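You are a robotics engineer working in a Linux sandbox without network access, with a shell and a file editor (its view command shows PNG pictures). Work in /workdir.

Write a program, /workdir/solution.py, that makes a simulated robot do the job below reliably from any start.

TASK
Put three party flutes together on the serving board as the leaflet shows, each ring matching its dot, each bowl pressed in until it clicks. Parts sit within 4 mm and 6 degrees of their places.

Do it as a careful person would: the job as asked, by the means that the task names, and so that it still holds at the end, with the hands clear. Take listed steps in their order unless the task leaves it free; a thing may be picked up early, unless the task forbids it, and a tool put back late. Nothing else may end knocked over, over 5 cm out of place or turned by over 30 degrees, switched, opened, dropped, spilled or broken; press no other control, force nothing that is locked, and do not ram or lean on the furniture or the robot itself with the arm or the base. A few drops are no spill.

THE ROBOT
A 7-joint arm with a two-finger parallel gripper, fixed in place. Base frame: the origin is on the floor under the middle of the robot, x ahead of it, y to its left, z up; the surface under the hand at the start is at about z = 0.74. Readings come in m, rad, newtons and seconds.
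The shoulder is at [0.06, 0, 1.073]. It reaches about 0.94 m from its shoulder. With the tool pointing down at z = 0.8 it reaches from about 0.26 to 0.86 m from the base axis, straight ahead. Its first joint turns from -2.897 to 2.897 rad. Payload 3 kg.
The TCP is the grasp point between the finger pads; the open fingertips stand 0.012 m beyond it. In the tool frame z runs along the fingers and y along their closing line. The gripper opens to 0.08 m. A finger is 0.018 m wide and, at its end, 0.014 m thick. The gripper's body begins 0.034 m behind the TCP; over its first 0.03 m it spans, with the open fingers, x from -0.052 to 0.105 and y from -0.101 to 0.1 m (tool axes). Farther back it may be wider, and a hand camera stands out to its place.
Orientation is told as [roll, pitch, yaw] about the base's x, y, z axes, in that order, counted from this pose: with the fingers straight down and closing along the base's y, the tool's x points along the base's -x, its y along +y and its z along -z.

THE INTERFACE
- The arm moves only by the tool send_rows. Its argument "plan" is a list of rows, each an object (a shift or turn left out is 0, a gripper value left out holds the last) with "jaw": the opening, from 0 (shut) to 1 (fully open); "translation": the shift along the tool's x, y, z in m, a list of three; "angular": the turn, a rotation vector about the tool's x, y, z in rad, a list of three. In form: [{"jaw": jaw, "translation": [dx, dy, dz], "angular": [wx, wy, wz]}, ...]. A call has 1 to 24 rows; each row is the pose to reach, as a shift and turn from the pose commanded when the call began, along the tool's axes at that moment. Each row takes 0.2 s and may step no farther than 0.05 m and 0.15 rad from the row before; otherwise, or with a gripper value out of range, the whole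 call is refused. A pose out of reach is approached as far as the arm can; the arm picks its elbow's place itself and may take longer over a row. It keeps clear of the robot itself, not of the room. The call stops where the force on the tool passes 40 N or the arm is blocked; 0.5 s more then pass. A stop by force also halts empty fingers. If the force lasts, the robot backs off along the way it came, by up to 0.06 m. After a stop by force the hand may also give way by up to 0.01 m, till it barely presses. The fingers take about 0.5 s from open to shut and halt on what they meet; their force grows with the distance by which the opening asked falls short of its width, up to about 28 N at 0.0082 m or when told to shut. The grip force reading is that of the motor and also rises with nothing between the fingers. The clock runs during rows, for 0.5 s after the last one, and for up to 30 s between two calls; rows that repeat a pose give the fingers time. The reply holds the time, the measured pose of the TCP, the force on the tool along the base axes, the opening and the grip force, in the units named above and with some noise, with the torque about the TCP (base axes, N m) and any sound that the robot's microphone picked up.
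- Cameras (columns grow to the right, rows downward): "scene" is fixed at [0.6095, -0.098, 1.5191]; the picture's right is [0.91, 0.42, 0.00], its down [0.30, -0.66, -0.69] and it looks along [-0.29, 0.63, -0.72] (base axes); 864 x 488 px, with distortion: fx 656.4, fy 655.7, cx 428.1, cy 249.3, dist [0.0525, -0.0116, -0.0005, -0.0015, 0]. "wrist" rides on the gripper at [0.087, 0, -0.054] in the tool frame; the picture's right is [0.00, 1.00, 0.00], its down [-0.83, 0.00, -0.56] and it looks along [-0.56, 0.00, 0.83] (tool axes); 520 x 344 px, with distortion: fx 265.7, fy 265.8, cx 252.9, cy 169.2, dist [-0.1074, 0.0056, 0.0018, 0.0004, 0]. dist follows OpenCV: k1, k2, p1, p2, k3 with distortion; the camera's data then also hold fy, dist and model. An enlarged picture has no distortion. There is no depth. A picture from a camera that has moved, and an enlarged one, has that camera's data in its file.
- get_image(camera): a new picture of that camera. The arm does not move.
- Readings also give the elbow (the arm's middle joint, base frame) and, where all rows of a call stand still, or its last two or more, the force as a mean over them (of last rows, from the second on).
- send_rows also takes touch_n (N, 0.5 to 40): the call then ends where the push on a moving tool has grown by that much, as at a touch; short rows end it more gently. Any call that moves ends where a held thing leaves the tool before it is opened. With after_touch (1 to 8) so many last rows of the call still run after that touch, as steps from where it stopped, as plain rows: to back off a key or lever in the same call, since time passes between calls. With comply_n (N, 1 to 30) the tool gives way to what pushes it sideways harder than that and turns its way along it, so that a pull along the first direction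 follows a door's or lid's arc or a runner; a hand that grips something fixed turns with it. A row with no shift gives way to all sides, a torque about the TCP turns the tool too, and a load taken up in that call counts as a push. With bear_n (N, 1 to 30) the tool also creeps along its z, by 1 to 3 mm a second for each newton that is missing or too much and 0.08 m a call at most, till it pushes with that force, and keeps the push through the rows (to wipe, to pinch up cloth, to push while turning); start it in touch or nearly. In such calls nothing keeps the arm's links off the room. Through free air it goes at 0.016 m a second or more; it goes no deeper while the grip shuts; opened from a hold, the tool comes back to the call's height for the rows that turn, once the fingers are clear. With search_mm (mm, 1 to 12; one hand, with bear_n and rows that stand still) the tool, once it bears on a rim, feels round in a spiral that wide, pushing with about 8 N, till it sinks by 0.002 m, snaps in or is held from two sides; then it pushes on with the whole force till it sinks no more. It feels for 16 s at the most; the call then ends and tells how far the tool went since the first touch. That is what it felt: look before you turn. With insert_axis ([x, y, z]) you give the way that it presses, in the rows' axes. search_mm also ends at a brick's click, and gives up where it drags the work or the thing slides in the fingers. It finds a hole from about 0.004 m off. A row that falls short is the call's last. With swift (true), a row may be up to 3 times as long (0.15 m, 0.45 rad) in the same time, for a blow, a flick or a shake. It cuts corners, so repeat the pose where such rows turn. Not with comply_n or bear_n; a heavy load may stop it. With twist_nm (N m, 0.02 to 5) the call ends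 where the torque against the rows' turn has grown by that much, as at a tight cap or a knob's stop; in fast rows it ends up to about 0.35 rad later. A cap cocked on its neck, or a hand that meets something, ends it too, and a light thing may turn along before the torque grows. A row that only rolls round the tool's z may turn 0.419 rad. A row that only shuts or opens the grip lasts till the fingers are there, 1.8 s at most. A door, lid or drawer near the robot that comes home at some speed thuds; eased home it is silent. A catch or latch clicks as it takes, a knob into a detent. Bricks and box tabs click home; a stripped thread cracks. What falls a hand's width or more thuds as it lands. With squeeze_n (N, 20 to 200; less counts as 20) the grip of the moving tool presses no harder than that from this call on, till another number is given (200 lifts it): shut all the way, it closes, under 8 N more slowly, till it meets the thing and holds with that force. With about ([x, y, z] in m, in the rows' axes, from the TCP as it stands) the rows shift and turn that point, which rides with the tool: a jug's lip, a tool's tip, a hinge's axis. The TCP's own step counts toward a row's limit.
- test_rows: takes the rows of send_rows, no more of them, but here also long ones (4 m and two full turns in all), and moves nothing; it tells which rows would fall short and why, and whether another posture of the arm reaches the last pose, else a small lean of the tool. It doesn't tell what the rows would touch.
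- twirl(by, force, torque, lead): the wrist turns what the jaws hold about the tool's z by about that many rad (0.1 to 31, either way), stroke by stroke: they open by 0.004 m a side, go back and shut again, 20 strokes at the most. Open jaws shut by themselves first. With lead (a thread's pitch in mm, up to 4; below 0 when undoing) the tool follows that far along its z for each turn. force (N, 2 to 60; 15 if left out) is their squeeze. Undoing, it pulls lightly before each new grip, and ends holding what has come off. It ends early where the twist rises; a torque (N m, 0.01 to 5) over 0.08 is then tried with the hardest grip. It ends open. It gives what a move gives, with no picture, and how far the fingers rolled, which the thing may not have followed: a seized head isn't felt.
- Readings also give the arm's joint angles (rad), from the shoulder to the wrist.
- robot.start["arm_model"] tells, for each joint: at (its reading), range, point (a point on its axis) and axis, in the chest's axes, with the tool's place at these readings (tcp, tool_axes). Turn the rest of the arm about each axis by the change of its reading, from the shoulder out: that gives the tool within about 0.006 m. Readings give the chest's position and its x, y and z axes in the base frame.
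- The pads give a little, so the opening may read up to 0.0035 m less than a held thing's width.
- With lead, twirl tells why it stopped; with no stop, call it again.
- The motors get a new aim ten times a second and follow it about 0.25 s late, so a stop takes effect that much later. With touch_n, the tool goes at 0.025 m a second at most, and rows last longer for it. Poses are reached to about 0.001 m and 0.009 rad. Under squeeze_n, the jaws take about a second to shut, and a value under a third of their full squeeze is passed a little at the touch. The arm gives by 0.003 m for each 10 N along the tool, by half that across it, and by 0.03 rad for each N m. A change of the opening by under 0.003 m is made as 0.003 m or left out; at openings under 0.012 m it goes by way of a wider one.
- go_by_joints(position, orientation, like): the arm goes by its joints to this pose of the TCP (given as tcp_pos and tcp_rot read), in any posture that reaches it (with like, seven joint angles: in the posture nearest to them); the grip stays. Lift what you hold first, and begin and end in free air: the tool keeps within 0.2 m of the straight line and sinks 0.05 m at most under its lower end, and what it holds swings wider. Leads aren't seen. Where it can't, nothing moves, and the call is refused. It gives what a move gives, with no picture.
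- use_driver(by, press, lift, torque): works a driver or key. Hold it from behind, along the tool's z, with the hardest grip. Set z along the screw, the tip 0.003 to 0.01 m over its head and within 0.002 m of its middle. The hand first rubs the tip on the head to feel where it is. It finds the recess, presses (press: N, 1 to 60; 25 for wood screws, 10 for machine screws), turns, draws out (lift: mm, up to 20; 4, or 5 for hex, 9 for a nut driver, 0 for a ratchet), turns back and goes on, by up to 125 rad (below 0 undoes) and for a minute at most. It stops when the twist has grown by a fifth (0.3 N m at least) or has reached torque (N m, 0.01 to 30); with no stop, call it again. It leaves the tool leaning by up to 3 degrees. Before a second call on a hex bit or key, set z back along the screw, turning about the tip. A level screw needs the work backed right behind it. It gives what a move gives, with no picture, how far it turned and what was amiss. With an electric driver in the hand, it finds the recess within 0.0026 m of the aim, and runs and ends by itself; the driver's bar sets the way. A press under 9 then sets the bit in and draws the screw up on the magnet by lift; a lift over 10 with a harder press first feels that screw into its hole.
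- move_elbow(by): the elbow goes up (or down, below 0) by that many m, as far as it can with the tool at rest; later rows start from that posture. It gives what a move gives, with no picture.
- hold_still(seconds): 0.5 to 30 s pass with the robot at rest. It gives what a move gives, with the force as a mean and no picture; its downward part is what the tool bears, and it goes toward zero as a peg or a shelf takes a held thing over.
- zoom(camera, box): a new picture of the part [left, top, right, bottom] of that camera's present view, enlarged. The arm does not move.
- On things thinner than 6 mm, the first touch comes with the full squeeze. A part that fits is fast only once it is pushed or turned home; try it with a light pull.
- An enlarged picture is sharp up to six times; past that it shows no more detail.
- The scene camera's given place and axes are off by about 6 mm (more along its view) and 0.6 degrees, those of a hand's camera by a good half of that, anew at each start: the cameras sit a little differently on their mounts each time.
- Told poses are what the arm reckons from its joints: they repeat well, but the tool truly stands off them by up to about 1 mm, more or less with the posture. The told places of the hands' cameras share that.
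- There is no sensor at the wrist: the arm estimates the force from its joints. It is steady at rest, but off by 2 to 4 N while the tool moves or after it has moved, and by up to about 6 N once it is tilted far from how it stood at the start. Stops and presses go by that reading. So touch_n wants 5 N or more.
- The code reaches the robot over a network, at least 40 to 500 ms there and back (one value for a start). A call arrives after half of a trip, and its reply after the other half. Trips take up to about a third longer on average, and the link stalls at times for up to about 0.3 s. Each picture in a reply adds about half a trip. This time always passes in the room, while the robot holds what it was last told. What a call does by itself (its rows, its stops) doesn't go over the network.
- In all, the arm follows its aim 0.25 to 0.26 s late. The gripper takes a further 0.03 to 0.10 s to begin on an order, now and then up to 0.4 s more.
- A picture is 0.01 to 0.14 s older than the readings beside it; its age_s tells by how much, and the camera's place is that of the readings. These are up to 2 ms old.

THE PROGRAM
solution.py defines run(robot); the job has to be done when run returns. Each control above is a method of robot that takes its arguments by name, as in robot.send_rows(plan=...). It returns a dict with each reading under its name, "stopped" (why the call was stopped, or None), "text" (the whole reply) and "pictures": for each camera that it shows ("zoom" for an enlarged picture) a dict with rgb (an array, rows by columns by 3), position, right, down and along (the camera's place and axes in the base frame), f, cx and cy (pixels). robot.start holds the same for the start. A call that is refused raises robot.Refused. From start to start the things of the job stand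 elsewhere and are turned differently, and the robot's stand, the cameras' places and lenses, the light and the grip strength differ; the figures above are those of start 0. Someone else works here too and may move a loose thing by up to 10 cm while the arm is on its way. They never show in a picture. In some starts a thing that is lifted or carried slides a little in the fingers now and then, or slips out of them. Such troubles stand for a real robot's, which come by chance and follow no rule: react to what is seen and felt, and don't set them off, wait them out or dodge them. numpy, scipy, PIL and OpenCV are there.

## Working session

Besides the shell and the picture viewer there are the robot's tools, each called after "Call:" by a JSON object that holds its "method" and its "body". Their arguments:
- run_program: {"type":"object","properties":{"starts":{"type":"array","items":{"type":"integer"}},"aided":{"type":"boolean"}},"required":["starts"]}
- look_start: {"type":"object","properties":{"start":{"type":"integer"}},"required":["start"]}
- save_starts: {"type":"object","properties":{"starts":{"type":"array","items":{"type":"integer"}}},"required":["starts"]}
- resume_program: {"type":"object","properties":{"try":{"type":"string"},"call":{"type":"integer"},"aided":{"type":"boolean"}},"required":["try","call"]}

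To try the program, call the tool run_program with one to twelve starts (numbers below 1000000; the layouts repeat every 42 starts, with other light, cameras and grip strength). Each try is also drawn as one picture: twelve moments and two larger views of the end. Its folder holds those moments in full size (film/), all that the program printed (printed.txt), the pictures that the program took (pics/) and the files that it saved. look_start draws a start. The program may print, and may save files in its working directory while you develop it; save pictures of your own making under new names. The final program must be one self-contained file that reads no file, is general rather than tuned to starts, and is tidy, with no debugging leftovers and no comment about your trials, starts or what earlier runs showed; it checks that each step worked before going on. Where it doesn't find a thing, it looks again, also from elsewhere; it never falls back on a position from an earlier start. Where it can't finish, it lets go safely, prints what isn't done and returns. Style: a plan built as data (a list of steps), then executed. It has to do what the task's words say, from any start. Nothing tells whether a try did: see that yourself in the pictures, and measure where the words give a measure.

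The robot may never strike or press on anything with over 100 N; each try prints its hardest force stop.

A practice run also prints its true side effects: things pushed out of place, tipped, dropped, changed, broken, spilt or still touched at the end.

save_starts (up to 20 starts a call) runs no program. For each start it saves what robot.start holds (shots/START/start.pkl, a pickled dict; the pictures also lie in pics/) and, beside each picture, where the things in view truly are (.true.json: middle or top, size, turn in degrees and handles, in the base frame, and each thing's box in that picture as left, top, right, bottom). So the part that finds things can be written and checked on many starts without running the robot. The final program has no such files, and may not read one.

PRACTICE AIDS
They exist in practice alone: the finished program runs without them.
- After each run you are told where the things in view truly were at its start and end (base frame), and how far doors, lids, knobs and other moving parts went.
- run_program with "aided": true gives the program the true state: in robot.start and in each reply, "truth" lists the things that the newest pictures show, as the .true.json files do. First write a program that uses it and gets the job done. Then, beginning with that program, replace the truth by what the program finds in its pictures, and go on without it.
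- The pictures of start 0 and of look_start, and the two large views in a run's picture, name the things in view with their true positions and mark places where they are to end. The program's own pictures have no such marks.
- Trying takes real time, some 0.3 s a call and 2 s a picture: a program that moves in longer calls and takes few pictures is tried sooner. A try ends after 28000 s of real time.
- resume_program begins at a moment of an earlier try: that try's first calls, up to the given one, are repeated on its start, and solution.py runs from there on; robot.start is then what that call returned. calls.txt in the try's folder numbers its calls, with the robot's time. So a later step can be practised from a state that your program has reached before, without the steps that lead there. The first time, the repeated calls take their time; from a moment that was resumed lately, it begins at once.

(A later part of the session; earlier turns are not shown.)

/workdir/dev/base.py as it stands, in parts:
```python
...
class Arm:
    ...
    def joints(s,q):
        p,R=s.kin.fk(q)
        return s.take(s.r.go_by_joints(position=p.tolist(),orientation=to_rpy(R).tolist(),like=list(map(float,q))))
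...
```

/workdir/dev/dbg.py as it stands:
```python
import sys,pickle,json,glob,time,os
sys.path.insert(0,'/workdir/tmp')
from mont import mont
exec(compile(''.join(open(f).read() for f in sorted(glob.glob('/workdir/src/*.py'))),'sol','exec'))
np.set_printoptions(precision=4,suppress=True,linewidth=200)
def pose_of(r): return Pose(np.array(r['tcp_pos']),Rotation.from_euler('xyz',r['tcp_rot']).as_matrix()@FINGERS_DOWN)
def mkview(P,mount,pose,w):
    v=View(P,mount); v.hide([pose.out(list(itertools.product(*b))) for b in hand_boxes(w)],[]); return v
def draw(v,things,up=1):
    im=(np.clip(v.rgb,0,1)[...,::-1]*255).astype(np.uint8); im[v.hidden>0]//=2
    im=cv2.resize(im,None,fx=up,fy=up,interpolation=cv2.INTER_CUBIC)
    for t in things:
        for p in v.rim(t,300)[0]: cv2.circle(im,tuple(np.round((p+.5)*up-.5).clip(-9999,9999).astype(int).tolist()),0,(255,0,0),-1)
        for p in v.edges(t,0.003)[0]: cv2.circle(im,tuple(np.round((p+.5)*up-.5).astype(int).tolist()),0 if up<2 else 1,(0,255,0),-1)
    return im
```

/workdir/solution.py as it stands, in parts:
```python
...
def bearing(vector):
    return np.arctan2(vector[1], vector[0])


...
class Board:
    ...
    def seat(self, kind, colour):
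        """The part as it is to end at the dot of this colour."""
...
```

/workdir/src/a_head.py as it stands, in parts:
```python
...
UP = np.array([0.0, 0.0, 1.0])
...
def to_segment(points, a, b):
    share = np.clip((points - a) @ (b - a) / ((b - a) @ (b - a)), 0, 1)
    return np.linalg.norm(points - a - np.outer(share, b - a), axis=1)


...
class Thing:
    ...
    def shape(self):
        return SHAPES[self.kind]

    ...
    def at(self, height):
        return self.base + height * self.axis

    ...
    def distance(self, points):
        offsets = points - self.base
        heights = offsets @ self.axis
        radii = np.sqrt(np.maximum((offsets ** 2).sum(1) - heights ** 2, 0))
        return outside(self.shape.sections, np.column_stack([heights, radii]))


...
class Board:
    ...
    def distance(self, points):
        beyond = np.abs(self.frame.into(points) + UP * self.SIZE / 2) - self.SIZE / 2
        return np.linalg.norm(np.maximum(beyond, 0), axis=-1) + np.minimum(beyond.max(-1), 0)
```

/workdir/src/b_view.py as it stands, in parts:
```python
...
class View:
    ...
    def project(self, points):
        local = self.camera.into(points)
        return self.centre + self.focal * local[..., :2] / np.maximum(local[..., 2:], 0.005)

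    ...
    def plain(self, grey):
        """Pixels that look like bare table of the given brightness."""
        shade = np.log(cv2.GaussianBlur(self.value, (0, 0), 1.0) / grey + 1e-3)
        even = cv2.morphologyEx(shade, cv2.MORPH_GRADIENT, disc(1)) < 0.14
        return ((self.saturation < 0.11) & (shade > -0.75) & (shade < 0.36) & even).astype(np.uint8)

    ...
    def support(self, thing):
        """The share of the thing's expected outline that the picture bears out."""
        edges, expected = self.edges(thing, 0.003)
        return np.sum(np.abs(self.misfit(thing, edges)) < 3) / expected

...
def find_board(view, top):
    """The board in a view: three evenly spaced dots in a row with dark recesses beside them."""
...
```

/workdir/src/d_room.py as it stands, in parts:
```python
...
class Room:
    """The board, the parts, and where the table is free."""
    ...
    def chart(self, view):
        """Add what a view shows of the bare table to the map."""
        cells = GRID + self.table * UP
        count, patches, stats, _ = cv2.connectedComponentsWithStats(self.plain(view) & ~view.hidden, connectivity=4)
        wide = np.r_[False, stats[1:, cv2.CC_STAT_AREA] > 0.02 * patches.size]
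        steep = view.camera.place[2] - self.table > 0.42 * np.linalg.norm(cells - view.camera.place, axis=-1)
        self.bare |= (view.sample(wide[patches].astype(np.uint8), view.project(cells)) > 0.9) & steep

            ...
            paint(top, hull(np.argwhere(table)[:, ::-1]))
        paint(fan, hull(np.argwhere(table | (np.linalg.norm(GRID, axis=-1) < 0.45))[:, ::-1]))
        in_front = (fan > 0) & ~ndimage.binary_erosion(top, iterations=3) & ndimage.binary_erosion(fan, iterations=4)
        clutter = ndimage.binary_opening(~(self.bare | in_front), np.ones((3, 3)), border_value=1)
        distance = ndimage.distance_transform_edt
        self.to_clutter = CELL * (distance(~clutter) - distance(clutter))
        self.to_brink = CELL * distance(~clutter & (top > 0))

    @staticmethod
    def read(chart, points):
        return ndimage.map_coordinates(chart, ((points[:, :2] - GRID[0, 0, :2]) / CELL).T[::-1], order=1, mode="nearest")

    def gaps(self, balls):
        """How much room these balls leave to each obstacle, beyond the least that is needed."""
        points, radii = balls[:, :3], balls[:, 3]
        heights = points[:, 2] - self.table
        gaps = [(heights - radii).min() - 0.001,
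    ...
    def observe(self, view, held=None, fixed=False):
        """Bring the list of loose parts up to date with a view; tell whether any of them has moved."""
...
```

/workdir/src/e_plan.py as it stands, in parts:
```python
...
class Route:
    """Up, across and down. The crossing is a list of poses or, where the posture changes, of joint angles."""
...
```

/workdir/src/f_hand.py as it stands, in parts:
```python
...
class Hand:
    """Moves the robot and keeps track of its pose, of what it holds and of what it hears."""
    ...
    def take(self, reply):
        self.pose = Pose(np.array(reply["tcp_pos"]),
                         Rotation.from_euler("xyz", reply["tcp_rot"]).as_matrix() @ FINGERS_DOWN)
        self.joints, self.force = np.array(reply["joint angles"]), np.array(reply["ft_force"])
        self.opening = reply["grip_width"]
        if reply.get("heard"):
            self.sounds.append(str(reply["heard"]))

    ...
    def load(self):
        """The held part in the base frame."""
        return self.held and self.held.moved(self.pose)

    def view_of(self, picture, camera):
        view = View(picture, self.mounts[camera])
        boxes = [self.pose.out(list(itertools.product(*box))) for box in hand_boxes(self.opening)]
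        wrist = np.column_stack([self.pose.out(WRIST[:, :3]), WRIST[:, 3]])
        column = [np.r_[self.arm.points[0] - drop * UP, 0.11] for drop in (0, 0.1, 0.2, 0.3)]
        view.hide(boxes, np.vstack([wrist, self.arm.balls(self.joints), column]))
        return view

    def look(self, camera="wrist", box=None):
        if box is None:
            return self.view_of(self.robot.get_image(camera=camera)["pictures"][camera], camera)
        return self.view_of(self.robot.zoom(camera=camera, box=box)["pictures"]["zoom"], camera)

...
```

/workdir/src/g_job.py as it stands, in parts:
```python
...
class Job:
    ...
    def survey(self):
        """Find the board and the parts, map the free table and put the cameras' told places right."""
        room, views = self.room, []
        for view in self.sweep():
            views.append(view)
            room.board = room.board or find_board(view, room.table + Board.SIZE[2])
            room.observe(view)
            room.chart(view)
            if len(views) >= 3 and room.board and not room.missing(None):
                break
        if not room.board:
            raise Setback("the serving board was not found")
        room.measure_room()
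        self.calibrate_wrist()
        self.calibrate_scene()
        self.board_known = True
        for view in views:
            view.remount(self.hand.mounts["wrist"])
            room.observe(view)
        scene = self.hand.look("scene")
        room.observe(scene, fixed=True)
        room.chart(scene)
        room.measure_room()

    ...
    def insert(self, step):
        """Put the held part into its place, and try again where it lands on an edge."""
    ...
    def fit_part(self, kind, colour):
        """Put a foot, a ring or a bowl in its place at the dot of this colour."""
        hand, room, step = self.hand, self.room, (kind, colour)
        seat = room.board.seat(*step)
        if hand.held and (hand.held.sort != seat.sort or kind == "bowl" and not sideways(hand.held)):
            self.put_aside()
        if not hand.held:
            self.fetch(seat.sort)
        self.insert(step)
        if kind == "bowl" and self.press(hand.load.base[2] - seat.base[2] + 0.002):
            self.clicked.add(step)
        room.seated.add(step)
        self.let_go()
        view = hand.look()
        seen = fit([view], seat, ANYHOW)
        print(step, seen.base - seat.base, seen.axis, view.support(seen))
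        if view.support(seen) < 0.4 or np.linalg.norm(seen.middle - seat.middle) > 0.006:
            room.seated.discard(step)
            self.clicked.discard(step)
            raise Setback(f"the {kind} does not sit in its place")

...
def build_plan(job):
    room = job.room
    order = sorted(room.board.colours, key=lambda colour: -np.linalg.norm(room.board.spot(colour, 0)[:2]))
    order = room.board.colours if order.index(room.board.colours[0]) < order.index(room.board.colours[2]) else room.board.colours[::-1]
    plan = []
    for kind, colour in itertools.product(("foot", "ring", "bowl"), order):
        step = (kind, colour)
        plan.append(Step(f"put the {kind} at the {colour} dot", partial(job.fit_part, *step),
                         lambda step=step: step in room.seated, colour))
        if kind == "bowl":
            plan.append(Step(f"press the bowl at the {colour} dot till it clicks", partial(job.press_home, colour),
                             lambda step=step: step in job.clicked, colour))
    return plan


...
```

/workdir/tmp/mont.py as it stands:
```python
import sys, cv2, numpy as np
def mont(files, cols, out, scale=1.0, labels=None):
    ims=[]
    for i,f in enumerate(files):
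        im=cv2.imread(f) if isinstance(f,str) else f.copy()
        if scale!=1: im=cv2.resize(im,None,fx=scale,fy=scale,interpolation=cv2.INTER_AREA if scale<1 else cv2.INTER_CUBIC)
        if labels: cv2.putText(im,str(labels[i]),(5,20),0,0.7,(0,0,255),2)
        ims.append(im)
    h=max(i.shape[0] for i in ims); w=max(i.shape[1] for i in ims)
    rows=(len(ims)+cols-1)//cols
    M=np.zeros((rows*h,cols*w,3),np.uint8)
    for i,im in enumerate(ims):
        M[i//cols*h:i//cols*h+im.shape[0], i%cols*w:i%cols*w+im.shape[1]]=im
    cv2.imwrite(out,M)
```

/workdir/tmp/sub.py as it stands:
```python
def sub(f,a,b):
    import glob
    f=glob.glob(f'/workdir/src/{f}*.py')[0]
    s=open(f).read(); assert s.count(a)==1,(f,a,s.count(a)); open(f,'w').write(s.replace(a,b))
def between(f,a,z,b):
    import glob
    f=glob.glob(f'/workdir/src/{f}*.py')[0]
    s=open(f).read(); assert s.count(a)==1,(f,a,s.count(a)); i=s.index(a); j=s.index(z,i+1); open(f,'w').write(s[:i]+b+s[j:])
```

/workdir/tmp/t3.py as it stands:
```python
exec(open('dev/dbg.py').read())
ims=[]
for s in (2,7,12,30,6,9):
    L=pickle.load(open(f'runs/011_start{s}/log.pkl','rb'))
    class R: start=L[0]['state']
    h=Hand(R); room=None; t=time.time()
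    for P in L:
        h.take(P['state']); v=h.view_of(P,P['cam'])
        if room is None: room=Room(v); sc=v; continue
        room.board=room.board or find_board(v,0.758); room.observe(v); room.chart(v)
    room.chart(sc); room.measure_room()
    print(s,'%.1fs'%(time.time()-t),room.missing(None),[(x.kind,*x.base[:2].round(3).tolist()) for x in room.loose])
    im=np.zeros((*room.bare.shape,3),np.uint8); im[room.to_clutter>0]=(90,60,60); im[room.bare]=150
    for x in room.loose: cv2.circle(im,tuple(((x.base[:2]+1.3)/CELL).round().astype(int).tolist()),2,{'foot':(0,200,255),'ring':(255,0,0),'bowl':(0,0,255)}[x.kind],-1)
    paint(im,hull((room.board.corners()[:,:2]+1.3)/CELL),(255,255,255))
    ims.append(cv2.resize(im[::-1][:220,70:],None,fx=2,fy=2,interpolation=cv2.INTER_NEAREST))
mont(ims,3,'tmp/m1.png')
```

View /workdir/start0/pics/000_scene.png

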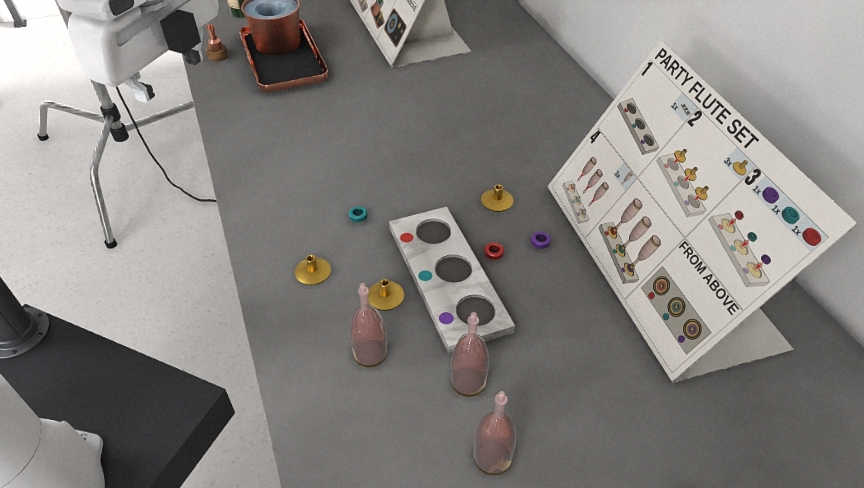

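```bash
cd /workdir && cat > tmp/p1.py <<'EOF'
import sys; sys.path.insert(0,'tmp')
from sub import *
between('d_','    def chart(self, view):','        patches, _ = ndimage.label(', '''    def chart(self, view):
        """Add to the map the bare table that a view shows joined to what is known of it."""
        cells = GRID + self.table * UP
        for thing in self.loose:
            top = thing.at(thing.shape.length) + 1e-6
            nearness = to_segment(GRID.reshape(-1, 3)[:, :2], thing.base[:2], top[:2]).reshape(self.bare.shape)
            self.bare |= nearness < thing.shape.radius + 0.018
        if self.board:
            self.bare |= self.board.distance(cells) < 0.03
        count, patches = cv2.connectedComponents(self.plain(view) & ~view.hidden, connectivity=4)
        steep = view.camera.place[2] - self.table > 0.42 * np.linalg.norm(cells - view.camera.place, axis=-1)
        pixels = view.project(cells)
        labels = ndimage.map_coordinates(patches, [pixels[..., 1], pixels[..., 0]], order=0) * steep
        joined = np.bincount(labels[self.bare], minlength=count) > 12
        self.bare |= joined[labels] & (labels > 0)

    def measure_room(self):
        """Work out how far each cell is from unknown things, and from those or the table's edge."""
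''')
EOF
python3 tmp/p1.py && python3 tmp/t3.py
```

```text
2 1.4s [('bowl', 'pink'), ('ring', 'teal')] [('foot', 0.188, 0.505), ('foot', 0.267, 0.624), ('foot', 0.394, 0.62), ('ring', 0.39, 0.729), ('bowl', 0.52, 0.235), ('bowl', 0.641, 0.486), ('ring', 0.498, 0.539)]
7 1.5s [('ring', 'red')] [('bowl', 0.559, 0.312), ('foot', 0.138, 0.597), ('foot', 0.247, 0.703), ('foot', 0.417, 0.672), ('bowl', 0.615, 0.513), ('bowl', 0.723, 0.337), ('ring', 0.666, 0.48), ('ring', 0.342, 0.758)]
12 1.3s [('foot', 'gold'), ('bowl', 'pink')] [('foot', 0.274, 0.616), ('foot', 0.095, 0.715), ('ring', 0.218, 0.817), ('bowl', 0.443, 0.305), ('bowl', 0.493, 0.517), ('ring', 0.508, 0.436), ('ring', 0.229, 0.508)]
30 1.9s [] [('foot', 0.532, 0.352), ('foot', 0.687, 0.349), ('bowl', 0.733, -0.068), ('foot', 0.701, 0.229), ('bowl', 0.648, -0.056), ('bowl', 0.569, -0.289), ('ring', 0.653, 0.002), ('ring', 0.543, -0.209), ('ring', 0.715, -0.123)]
6 1.8s [('bowl', 'pink')] [('foot', 0.168, 0.665), ('foot', 0.411, 0.627), ('foot', 0.537, 0.516), ('bowl', 0.642, 0.174), ('bowl', 0.55, 0.23), ('ring', 0.351, 0.682), ('ring', 0.224, 0.477), ('ring', 0.358, 0.552)]
9 1.2s [] [('foot', 0.304, 0.753), ('foot', 0.08, 0.617), ('foot', 0.231, 0.836), ('ring', 0.059, 0.711), ('ring', 0.644, 0.507), ('bowl', 0.399, 0.386), ('bowl', 0.528, 0.422), ('bowl', 0.488, 0.357), ('ring', 0.522, 0.528)]
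```

View /workdir/tmp/m1.png

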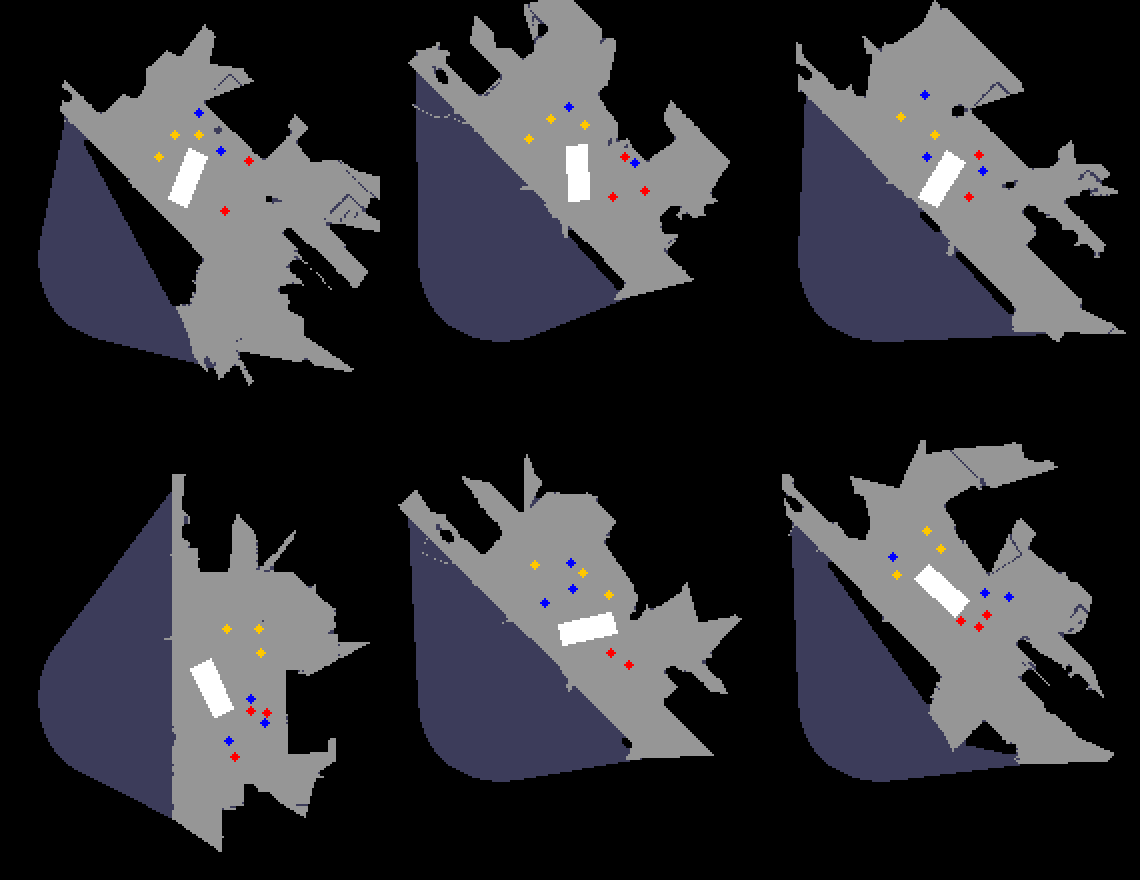

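```bash
cd /workdir && cat > tmp/t4.py <<'EOF'
exec(open('dev/dbg.py').read())
ims=[]
for s in (2,9,12,7):
    L=pickle.load(open(f'runs/011_start{s}/log.pkl','rb'))
    class R: start=L[0]['state']
    h=Hand(R); room=None; t=time.time(); vs=[]
    for P in L:
        h.take(P['state']); v=h.view_of(P,P['cam']); vs.append(v)
        if room is None: room=Room(v); sc=v; continue
        room.board=room.board or find_board(v,0.758); room.observe(v); room.chart(v)
    for v in vs:
        im=draw(v,[]); m=room.plain(v)>0; im[m]=im[m]*[0.7,1,0.7]
        ims.append(cv2.resize(im,(480,320)))
mont(ims,4,'tmp/m1.png')
EOF
python3 tmp/t4.py
```

```text
(no output)
```

View /workdir/tmp/m1.png

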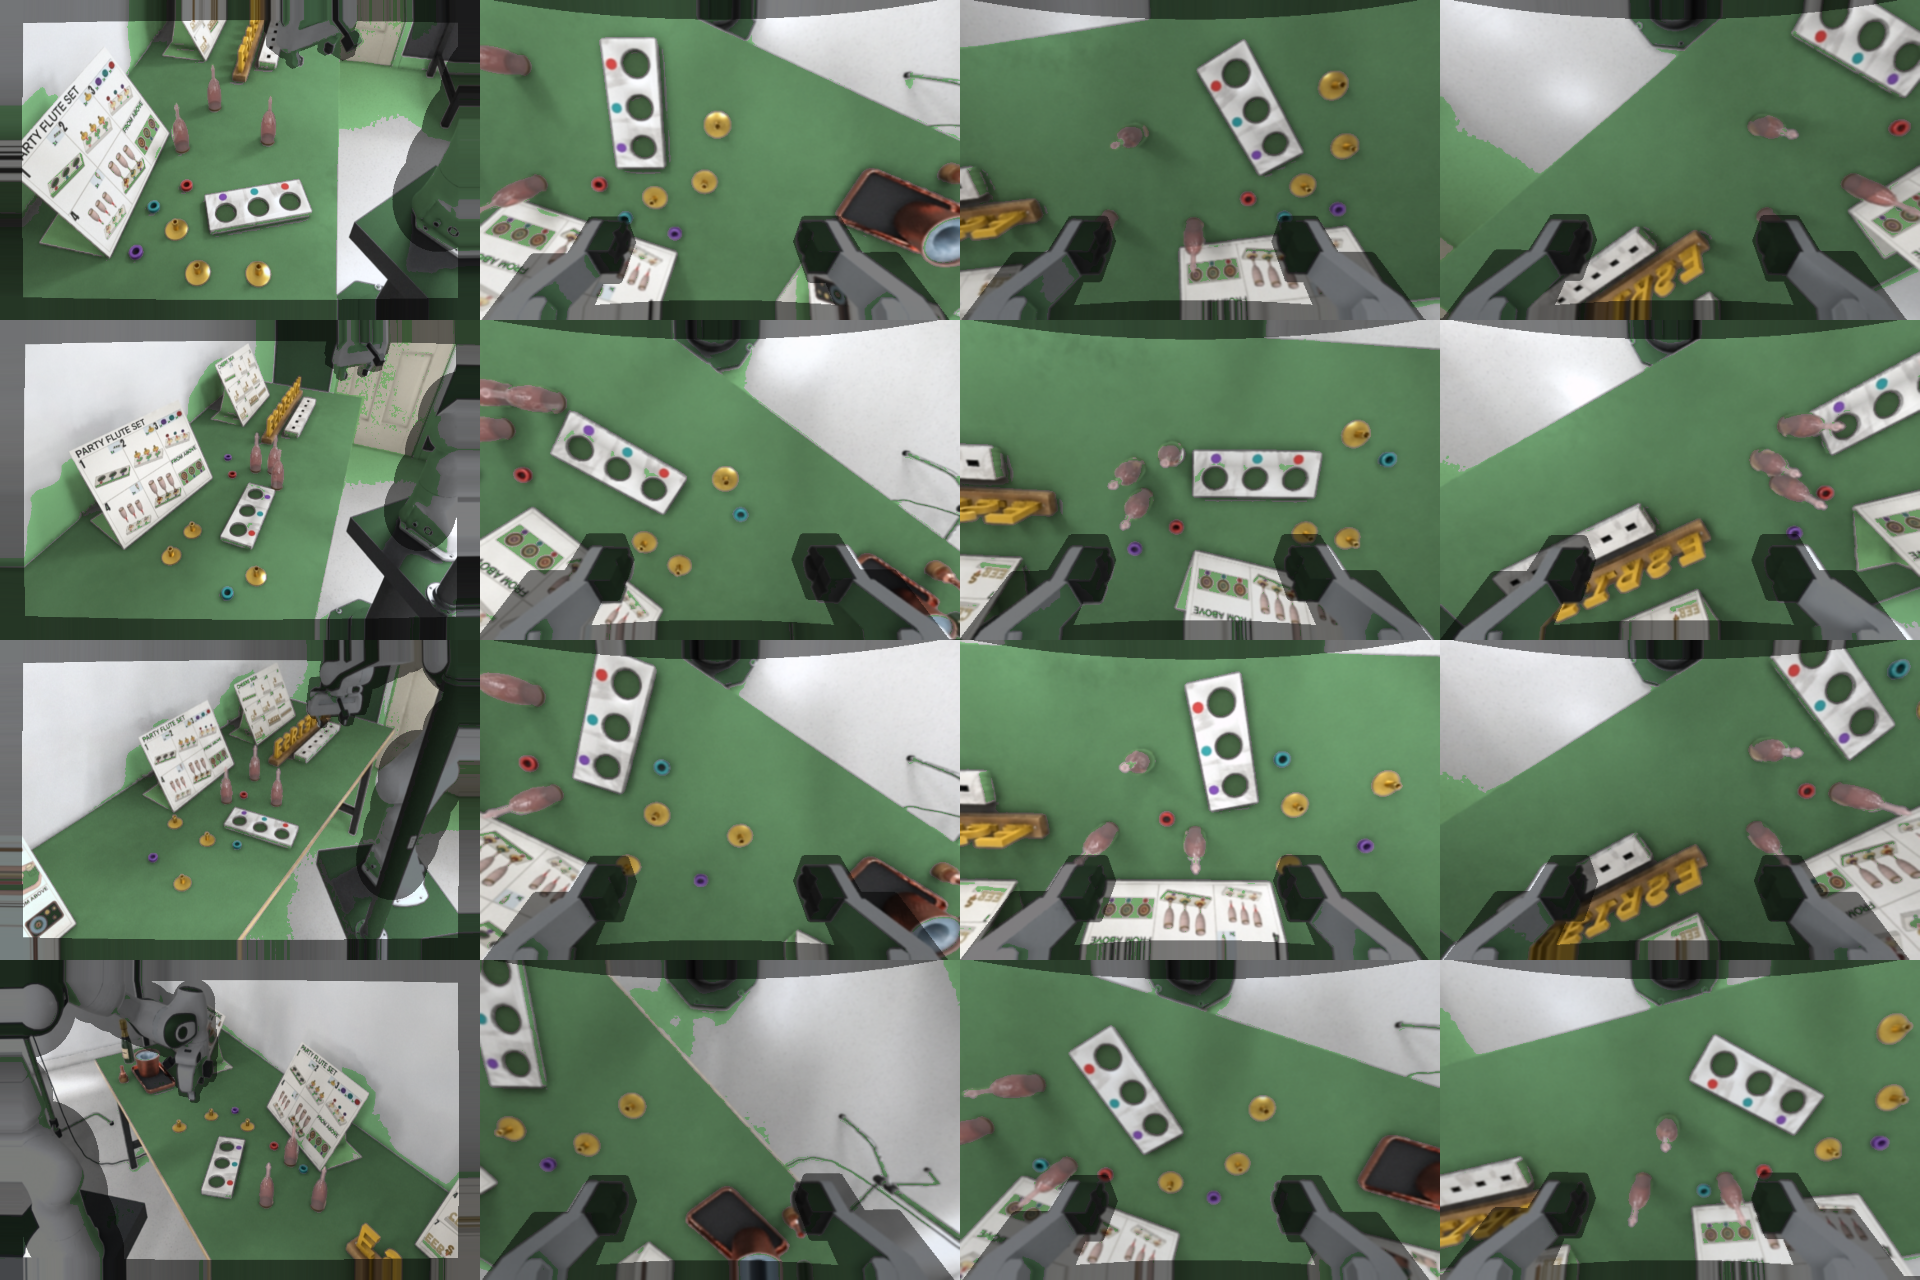

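```bash
cd /workdir && cat > tmp/p1.py <<'EOF'
import sys; sys.path.insert(0,'tmp')
from sub import *
between('d_','    def measure_room(self):','    @staticmethod', '''    def measure_room(self):
        """Work out how far each cell is from unknown things, and from those or the table's edge."""
        table = ndimage.binary_opening(self.bare, iterations=2)
        radii = np.linalg.norm(GRID, axis=-1)
        sectors = np.degrees(np.arctan2(GRID[..., 1], GRID[..., 0]) + np.pi).astype(int) // 2
        edge = np.full(sectors.max() + 1, 0.6)
        np.minimum.at(edge, sectors[table], radii[table])
        clutter = ndimage.binary_opening(~self.bare & (radii > edge[sectors]), np.ones((3, 3)), border_value=1)
        distance = ndimage.distance_transform_edt
        self.to_clutter = CELL * (distance(~clutter) - distance(clutter))
        self.to_brink = CELL * distance(~clutter & (radii > edge[sectors]))

''')
sub('g_','''        scene = self.hand.look("scene")
        room.observe(scene, fixed=True)
        room.chart(scene)
        room.measure_room()''','''        room.observe(self.hand.look("scene"), fixed=True)
        for view in views:
            room.chart(view)
        room.measure_room()''')
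sub('g_','''        print(step, seen.base - seat.base, seen.axis, view.support(seen))
''','')
between('g_','    order = sorted(room.board.colours','    plan = []','''    first, _, last = (np.linalg.norm(dot.base[:2]) for dot in room.board.dots)
    order = room.board.colours[::1 if first > last else -1]        # from the far end to the near one
''')
EOF
python3 tmp/p1.py && sed -i 's/room.chart(sc); //' tmp/t3.py && python3 tmp/t3.py >/dev/null
cat > dev/rec.py <<'EOF'


# ================= development recorder (never part of the final program)
import pickle as _pk, time as _time, traceback as _tb
np.set_printoptions(precision=4, suppress=True, linewidth=200)
_LOG = []; _S = {"n": 0, "clock": 0, "job": None, "truth": None}
class _Robot:
    def __init__(self, robot):
        self._r = robot; self.start = robot.start; self.Refused = robot.Refused
        _LOG.append(("start", {k: v for k, v in robot.start.items() if k != "pictures"}))
    def __getattr__(self, name):
        f = getattr(self._r, name)
        def call(**kw):
            _S["n"] += 1
            try:
                r = f(**kw)
            except self.Refused as e:
                print("   REFUSED", name, e); raise
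            _S["clock"] = r.get("clock", _S["clock"])
            if r.get("truth"): _S["truth"] = r["truth"]
            if r.get("stopped") or r.get("heard"):
                print("      #%d stop=%s heard=%s F=%s" % (_S["n"], r.get("stopped"), r.get("heard"), r.get("ft_force")))
            _LOG.append(("call", _S["n"], name, {k: v for k, v in kw.items() if k != "plan"}, {k: v for k, v in r.items() if k != "pictures"}))
            return r
        return call
def _fmt(a):
    if isinstance(a, Thing): return "%s/%s@%s^%s" % (a.kind, a.colour, a.base.round(4), a.axis.round(3))
    if isinstance(a, list) and a and isinstance(a[0], Thing): return "[%d %s]" % (len(a), a[0].kind)
    if isinstance(a, list) and len(a) > 4: return "[%d]" % len(a)
    if isinstance(a, Route): return "Route(joints=%s n=%d z=%s)" % (a.by_joints, len(a.crossing), a.option.poses[0].axes[:, 2].round(2))
    if isinstance(a, View): return "view"
    if isinstance(a, float): return "%.4f" % a
    return str(a)
def _wrap(cls, name, after=None):
    f = getattr(cls, name)
    def g(self, *a, **k):
        t = _time.process_time(); n = _S["n"]
        try:
            r = f(self, *a, **k)
        except Setback:
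            print("   #%d-%d t=%.0f %s(%s) RAISED" % (n, _S["n"], _S["clock"], name, ", ".join(map(_fmt, a)))); raise
        print("   #%d-%d t=%.0f cpu=%.1f %s(%s) -> %s %s" % (n, _S["n"], _S["clock"], _time.process_time() - t, name, ", ".join(map(_fmt, a)), _fmt(r), after(self) if after else ""))
        return r
    setattr(cls, name, g)
def _plain(t): return t and (t.kind, t.colour, t.base.copy(), t.axis.copy())
def _state():
    j = _S["job"]
    if j is None or not hasattr(j, "room"): return None
    r = j.room
    return dict(loose=[_plain(t) for t in r.loose], held=_plain(j.hand.held), seated=set(r.seated), table=r.table,
                board=r.board and (r.board.frame.place, r.board.frame.axes, r.board.colours), centre=r.centre, bare=np.packbits(r.bare))
_view_of = Hand.view_of
def _rec_view(self, picture, camera):
    P = dict(picture); P["rgb"] = cv2.imencode(".png", np.asarray(P["rgb"], np.uint8))[1]
    _LOG.append(("view", _S["n"], camera, P, dict(pose=(self.pose.place, self.pose.axes), joints=self.joints, opening=self.opening,
                 mounts={k: v.copy() for k, v in self.mounts.items()}, room=_state(), truth=_S["truth"])))
    return _view_of(self, picture, camera)
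Hand.view_of = _rec_view
_init = Job.__init__
def _job_init(self, robot): _S["job"] = self; _init(self, robot)
Job.__init__ = _job_init
_loose = lambda j: "\n" + "\n".join("        " + _fmt(t) for t in j.room.loose)
_brd = lambda j: "board %s %.2f %s" % (j.room.board.frame.place, np.degrees(bearing(j.room.board.frame.axes[:, 0])), j.room.board.colours)
for _n, _a in dict(survey=_loose, calibrate_wrist=lambda j: "%s %s" % (j.hand.mounts["wrist"], _brd(j)), calibrate_scene=lambda j: j.hand.mounts["scene"],
                   inspect_board=_brd, examine=None, search=_loose, plan=None, watch=None, pick=lambda j: "w=%.4f q=%s" % (j.hand.opening, j.hand.joints.round(2)),
                   check_grip=lambda j: _fmt(j.hand.held), carry=lambda j: "q=%s" % j.hand.joints.round(2), lower=lambda j: j.hand.force, press=lambda j: j.hand.force,
                   put_aside=None, fit_part=None, press_home=None, stand_clear=None).items():
    if hasattr(Job, _n): _wrap(Job, _n, _a)
_run = run
def run(robot):
    try:
        _run(_Robot(robot))
    except Exception:
        print(_tb.format_exc())
    print("END calls=%d clock=%.0f cpu=%.0f" % (_S["n"], _S["clock"], _time.process_time()))
    _pk.dump(_LOG, open("log.pkl", "wb"))
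EOF
cat > mk.sh <<'EOF'
#!/bin/bash
cd /workdir
if [ "$1" = final ]; then cat src/*.py > solution.py; else cat src/*.py dev/rec.py $@ > solution.py; fi
python3 -c "import ast;ast.parse(open('/workdir/solution.py').read())" && python3 -c "exec(open('/workdir/solution.py').read())" && echo built
EOF
chmod +x mk.sh; ./mk.sh
```

```text
built
```

View /workdir/tmp/m1.png

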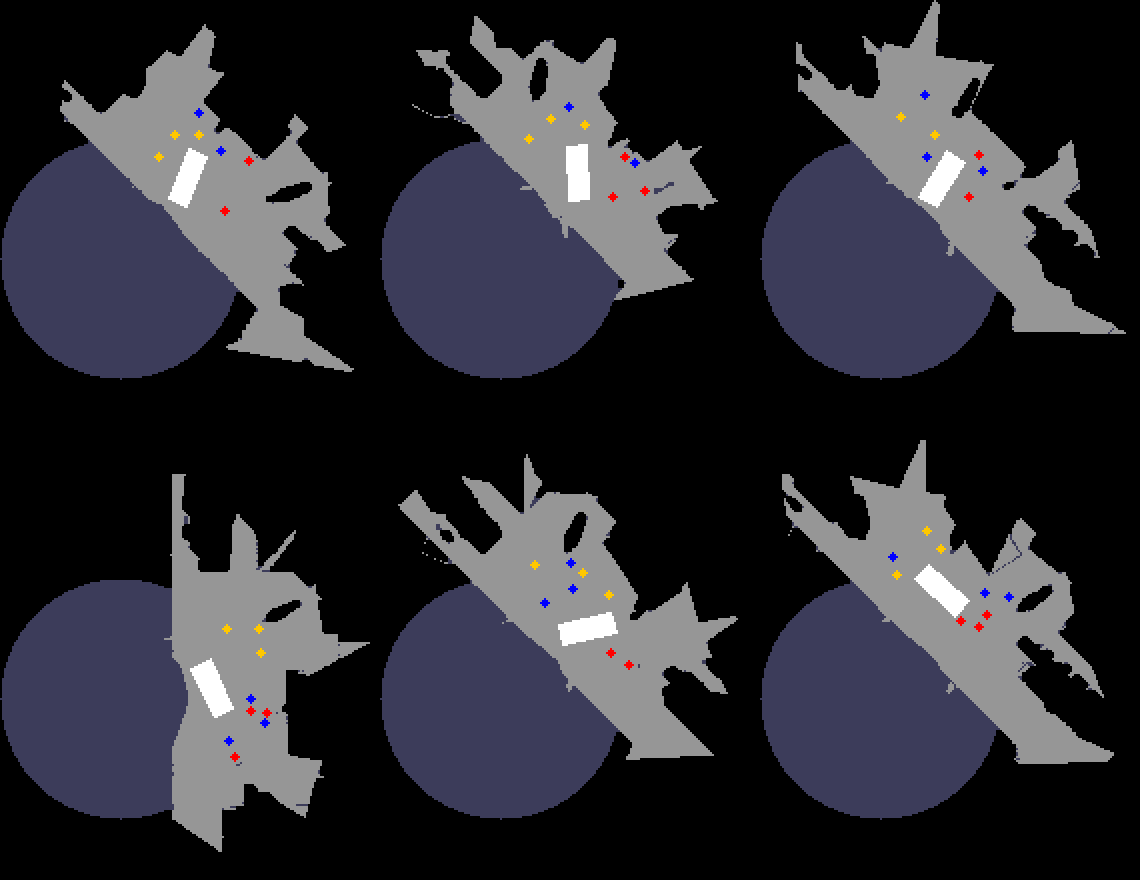

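Call:
{"method": "run_program", "body": {"starts": [5]}}

```text
start 5: the program ran to its end; ended at 387 s after 385 calls; force stops 14, the hardest at 81 N; side effects: none; picture: runs/012_start5/film.png
truly, at the start (base frame, m): serving board middle [0.42, 0.26, 0.749], turned 77.0 degrees; flute foot middle [0.754, 0.318, 0.756], turned 87.0 degrees; red marker ring middle [0.444, -0.275, 0.745], turned 173.0 degrees; flute foot middle [0.674, 0.201, 0.756], turned 16.0 degrees; teal marker ring middle [0.671, 0.111, 0.745], turned 162.0 degrees; flute foot middle [0.616, 0.307, 0.756], turned -30.0 degrees; purple marker ring middle [0.572, 0.057, 0.745], turned 50.0 degrees; flute bowl middle [0.505, -0.125, 0.816], turned -75.0 degrees; flute bowl middle [0.629, -0.205, 0.816], turned -51.0 degrees; flute bowl middle [0.69, 0.0, 0.816], turned -68.0 degrees
truly, at the end (base frame, m): serving board middle [0.421, 0.26, 0.749], turned 77.0 degrees; flute foot middle [0.391, 0.177, 0.768], turned 103.0 degrees; red marker ring middle [0.444, -0.275, 0.745], turned 173.0 degrees; flute foot middle [0.412, 0.263, 0.768], turned 43.0 degrees; teal marker ring middle [0.671, 0.111, 0.745], turned 162.0 degrees; flute foot middle [0.62, 0.26, 0.756], turned -44.0 degrees; purple marker ring middle [0.572, 0.057, 0.745], turned 50.0 degrees; flute bowl middle [0.505, -0.125, 0.816], turned -75.0 degrees; flute bowl middle [0.629, -0.205, 0.816], turned -51.0 degrees; flute bowl middle [0.69, 0.0, 0.816], turned -68.0 degrees
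0.7391]^[0. 0. 1.], 0.0060) -> True q=[ 0.45  0.69 -0.01  1.92  0.01  0.55  0.17]
   #353-354 t=356 cpu=0.0 lower(foot/gold@[0.62   0.26   0.7391]^[0. 0. 1.], 0.0020) -> 0.0004 [-1.7  1.   4.4]
   #346-356 t=359 cpu=0.3 put_aside() -> None 
   #337-356 t=359 fit_part(foot, red) RAISED
put the foot at the red dot: the foot did not go into its place
   #356-356 t=359 cpu=0.0 plan([100]) -> Route(joints=False n=6 z=[-0.27 -0.17 -0.95]) 
   #356-360 t=363 cpu=0.3 inspect_board() -> None board [0.4202 0.2601 0.7571] 77.27 ('red', 'teal', 'purple')
   #360-360 t=363 cpu=0.7 plan([504], 0.0400) -> Route(joints=False n=6 z=[-0. -0. -1.]) 
   #361-363 t=366 cpu=0.2 watch() -> False 
   #360-368 t=371 cpu=1.1 pick([3 foot]) -> True w=0.0159 q=[ 0.44  0.7  -0.    1.92  0.02  0.53  0.17]
   #368-368 t=371 cpu=0.1 plan([48]) -> None 
   #368-368 t=371 cpu=0.1 carry(foot/gold@[0.3906 0.1766 0.7511]^[0. 0. 1.], 0.0100) -> False q=[ 0.44  0.7  -0.    1.92  0.02  0.53  0.17]
   #368-368 t=371 cpu=0.1 plan([48]) -> Route(joints=False n=1 z=[-0. -0. -1.]) 
   #370-371 t=373 cpu=0.1 watch() -> False 
   #372-373 t=374 cpu=0.1 check_grip() -> None foot/gold@[ 0.0002 -0.0001  0.0256]^[ 0.  0. -1.]
   #368-377 t=378 cpu=0.2 carry(foot/gold@[0.62   0.26   0.7391]^[0. 0. 1.], 0.0060) -> True q=[ 0.44  0.68 -0.01  1.92  0.    0.53  0.17]
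      #378 stop=stopped in row 3: the force on the tool changed by as much as was asked; the commanded pose now lies on the row's line, as far along as the tool got heard=None F=[0.1, -0.9, 0.4]
   #377-378 t=379 cpu=0.0 lower(foot/gold@[0.62   0.26   0.7391]^[0. 0. 1.], 0.0020) -> 0.0002 [ 0.1 -0.9  0.4]
   #368-380 t=382 cpu=0.3 put_aside() -> None 
   #360-380 t=382 fit_part(foot, red) RAISED
put the foot at the red dot: the foot did not go into its place
   #380-380 t=382 cpu=0.0 plan([100]) -> Route(joints=False n=6 z=[-0.27 -0.17 -0.95]) 
   #380-384 t=385 cpu=0.3 inspect_board() -> None board [0.4202 0.2603 0.7571] 77.28 ('red', 'teal', 'purple')
   #384-385 t=387 cpu=0.0 stand_clear() -> None 
Not done: put the foot at the purple dot; put the foot at the teal dot; put the foot at the red dot; put the ring at the purple dot; put the ring at the teal dot; put the ring at the red dot; put the bowl at the purple dot; press the bowl at the purple dot till it clicks; put the bowl at the teal dot; press the bowl at the teal dot till it clicks; put the bowl at the red dot; press the bowl at the red dot till it clicks
END calls=385 clock=387 cpu=36
```

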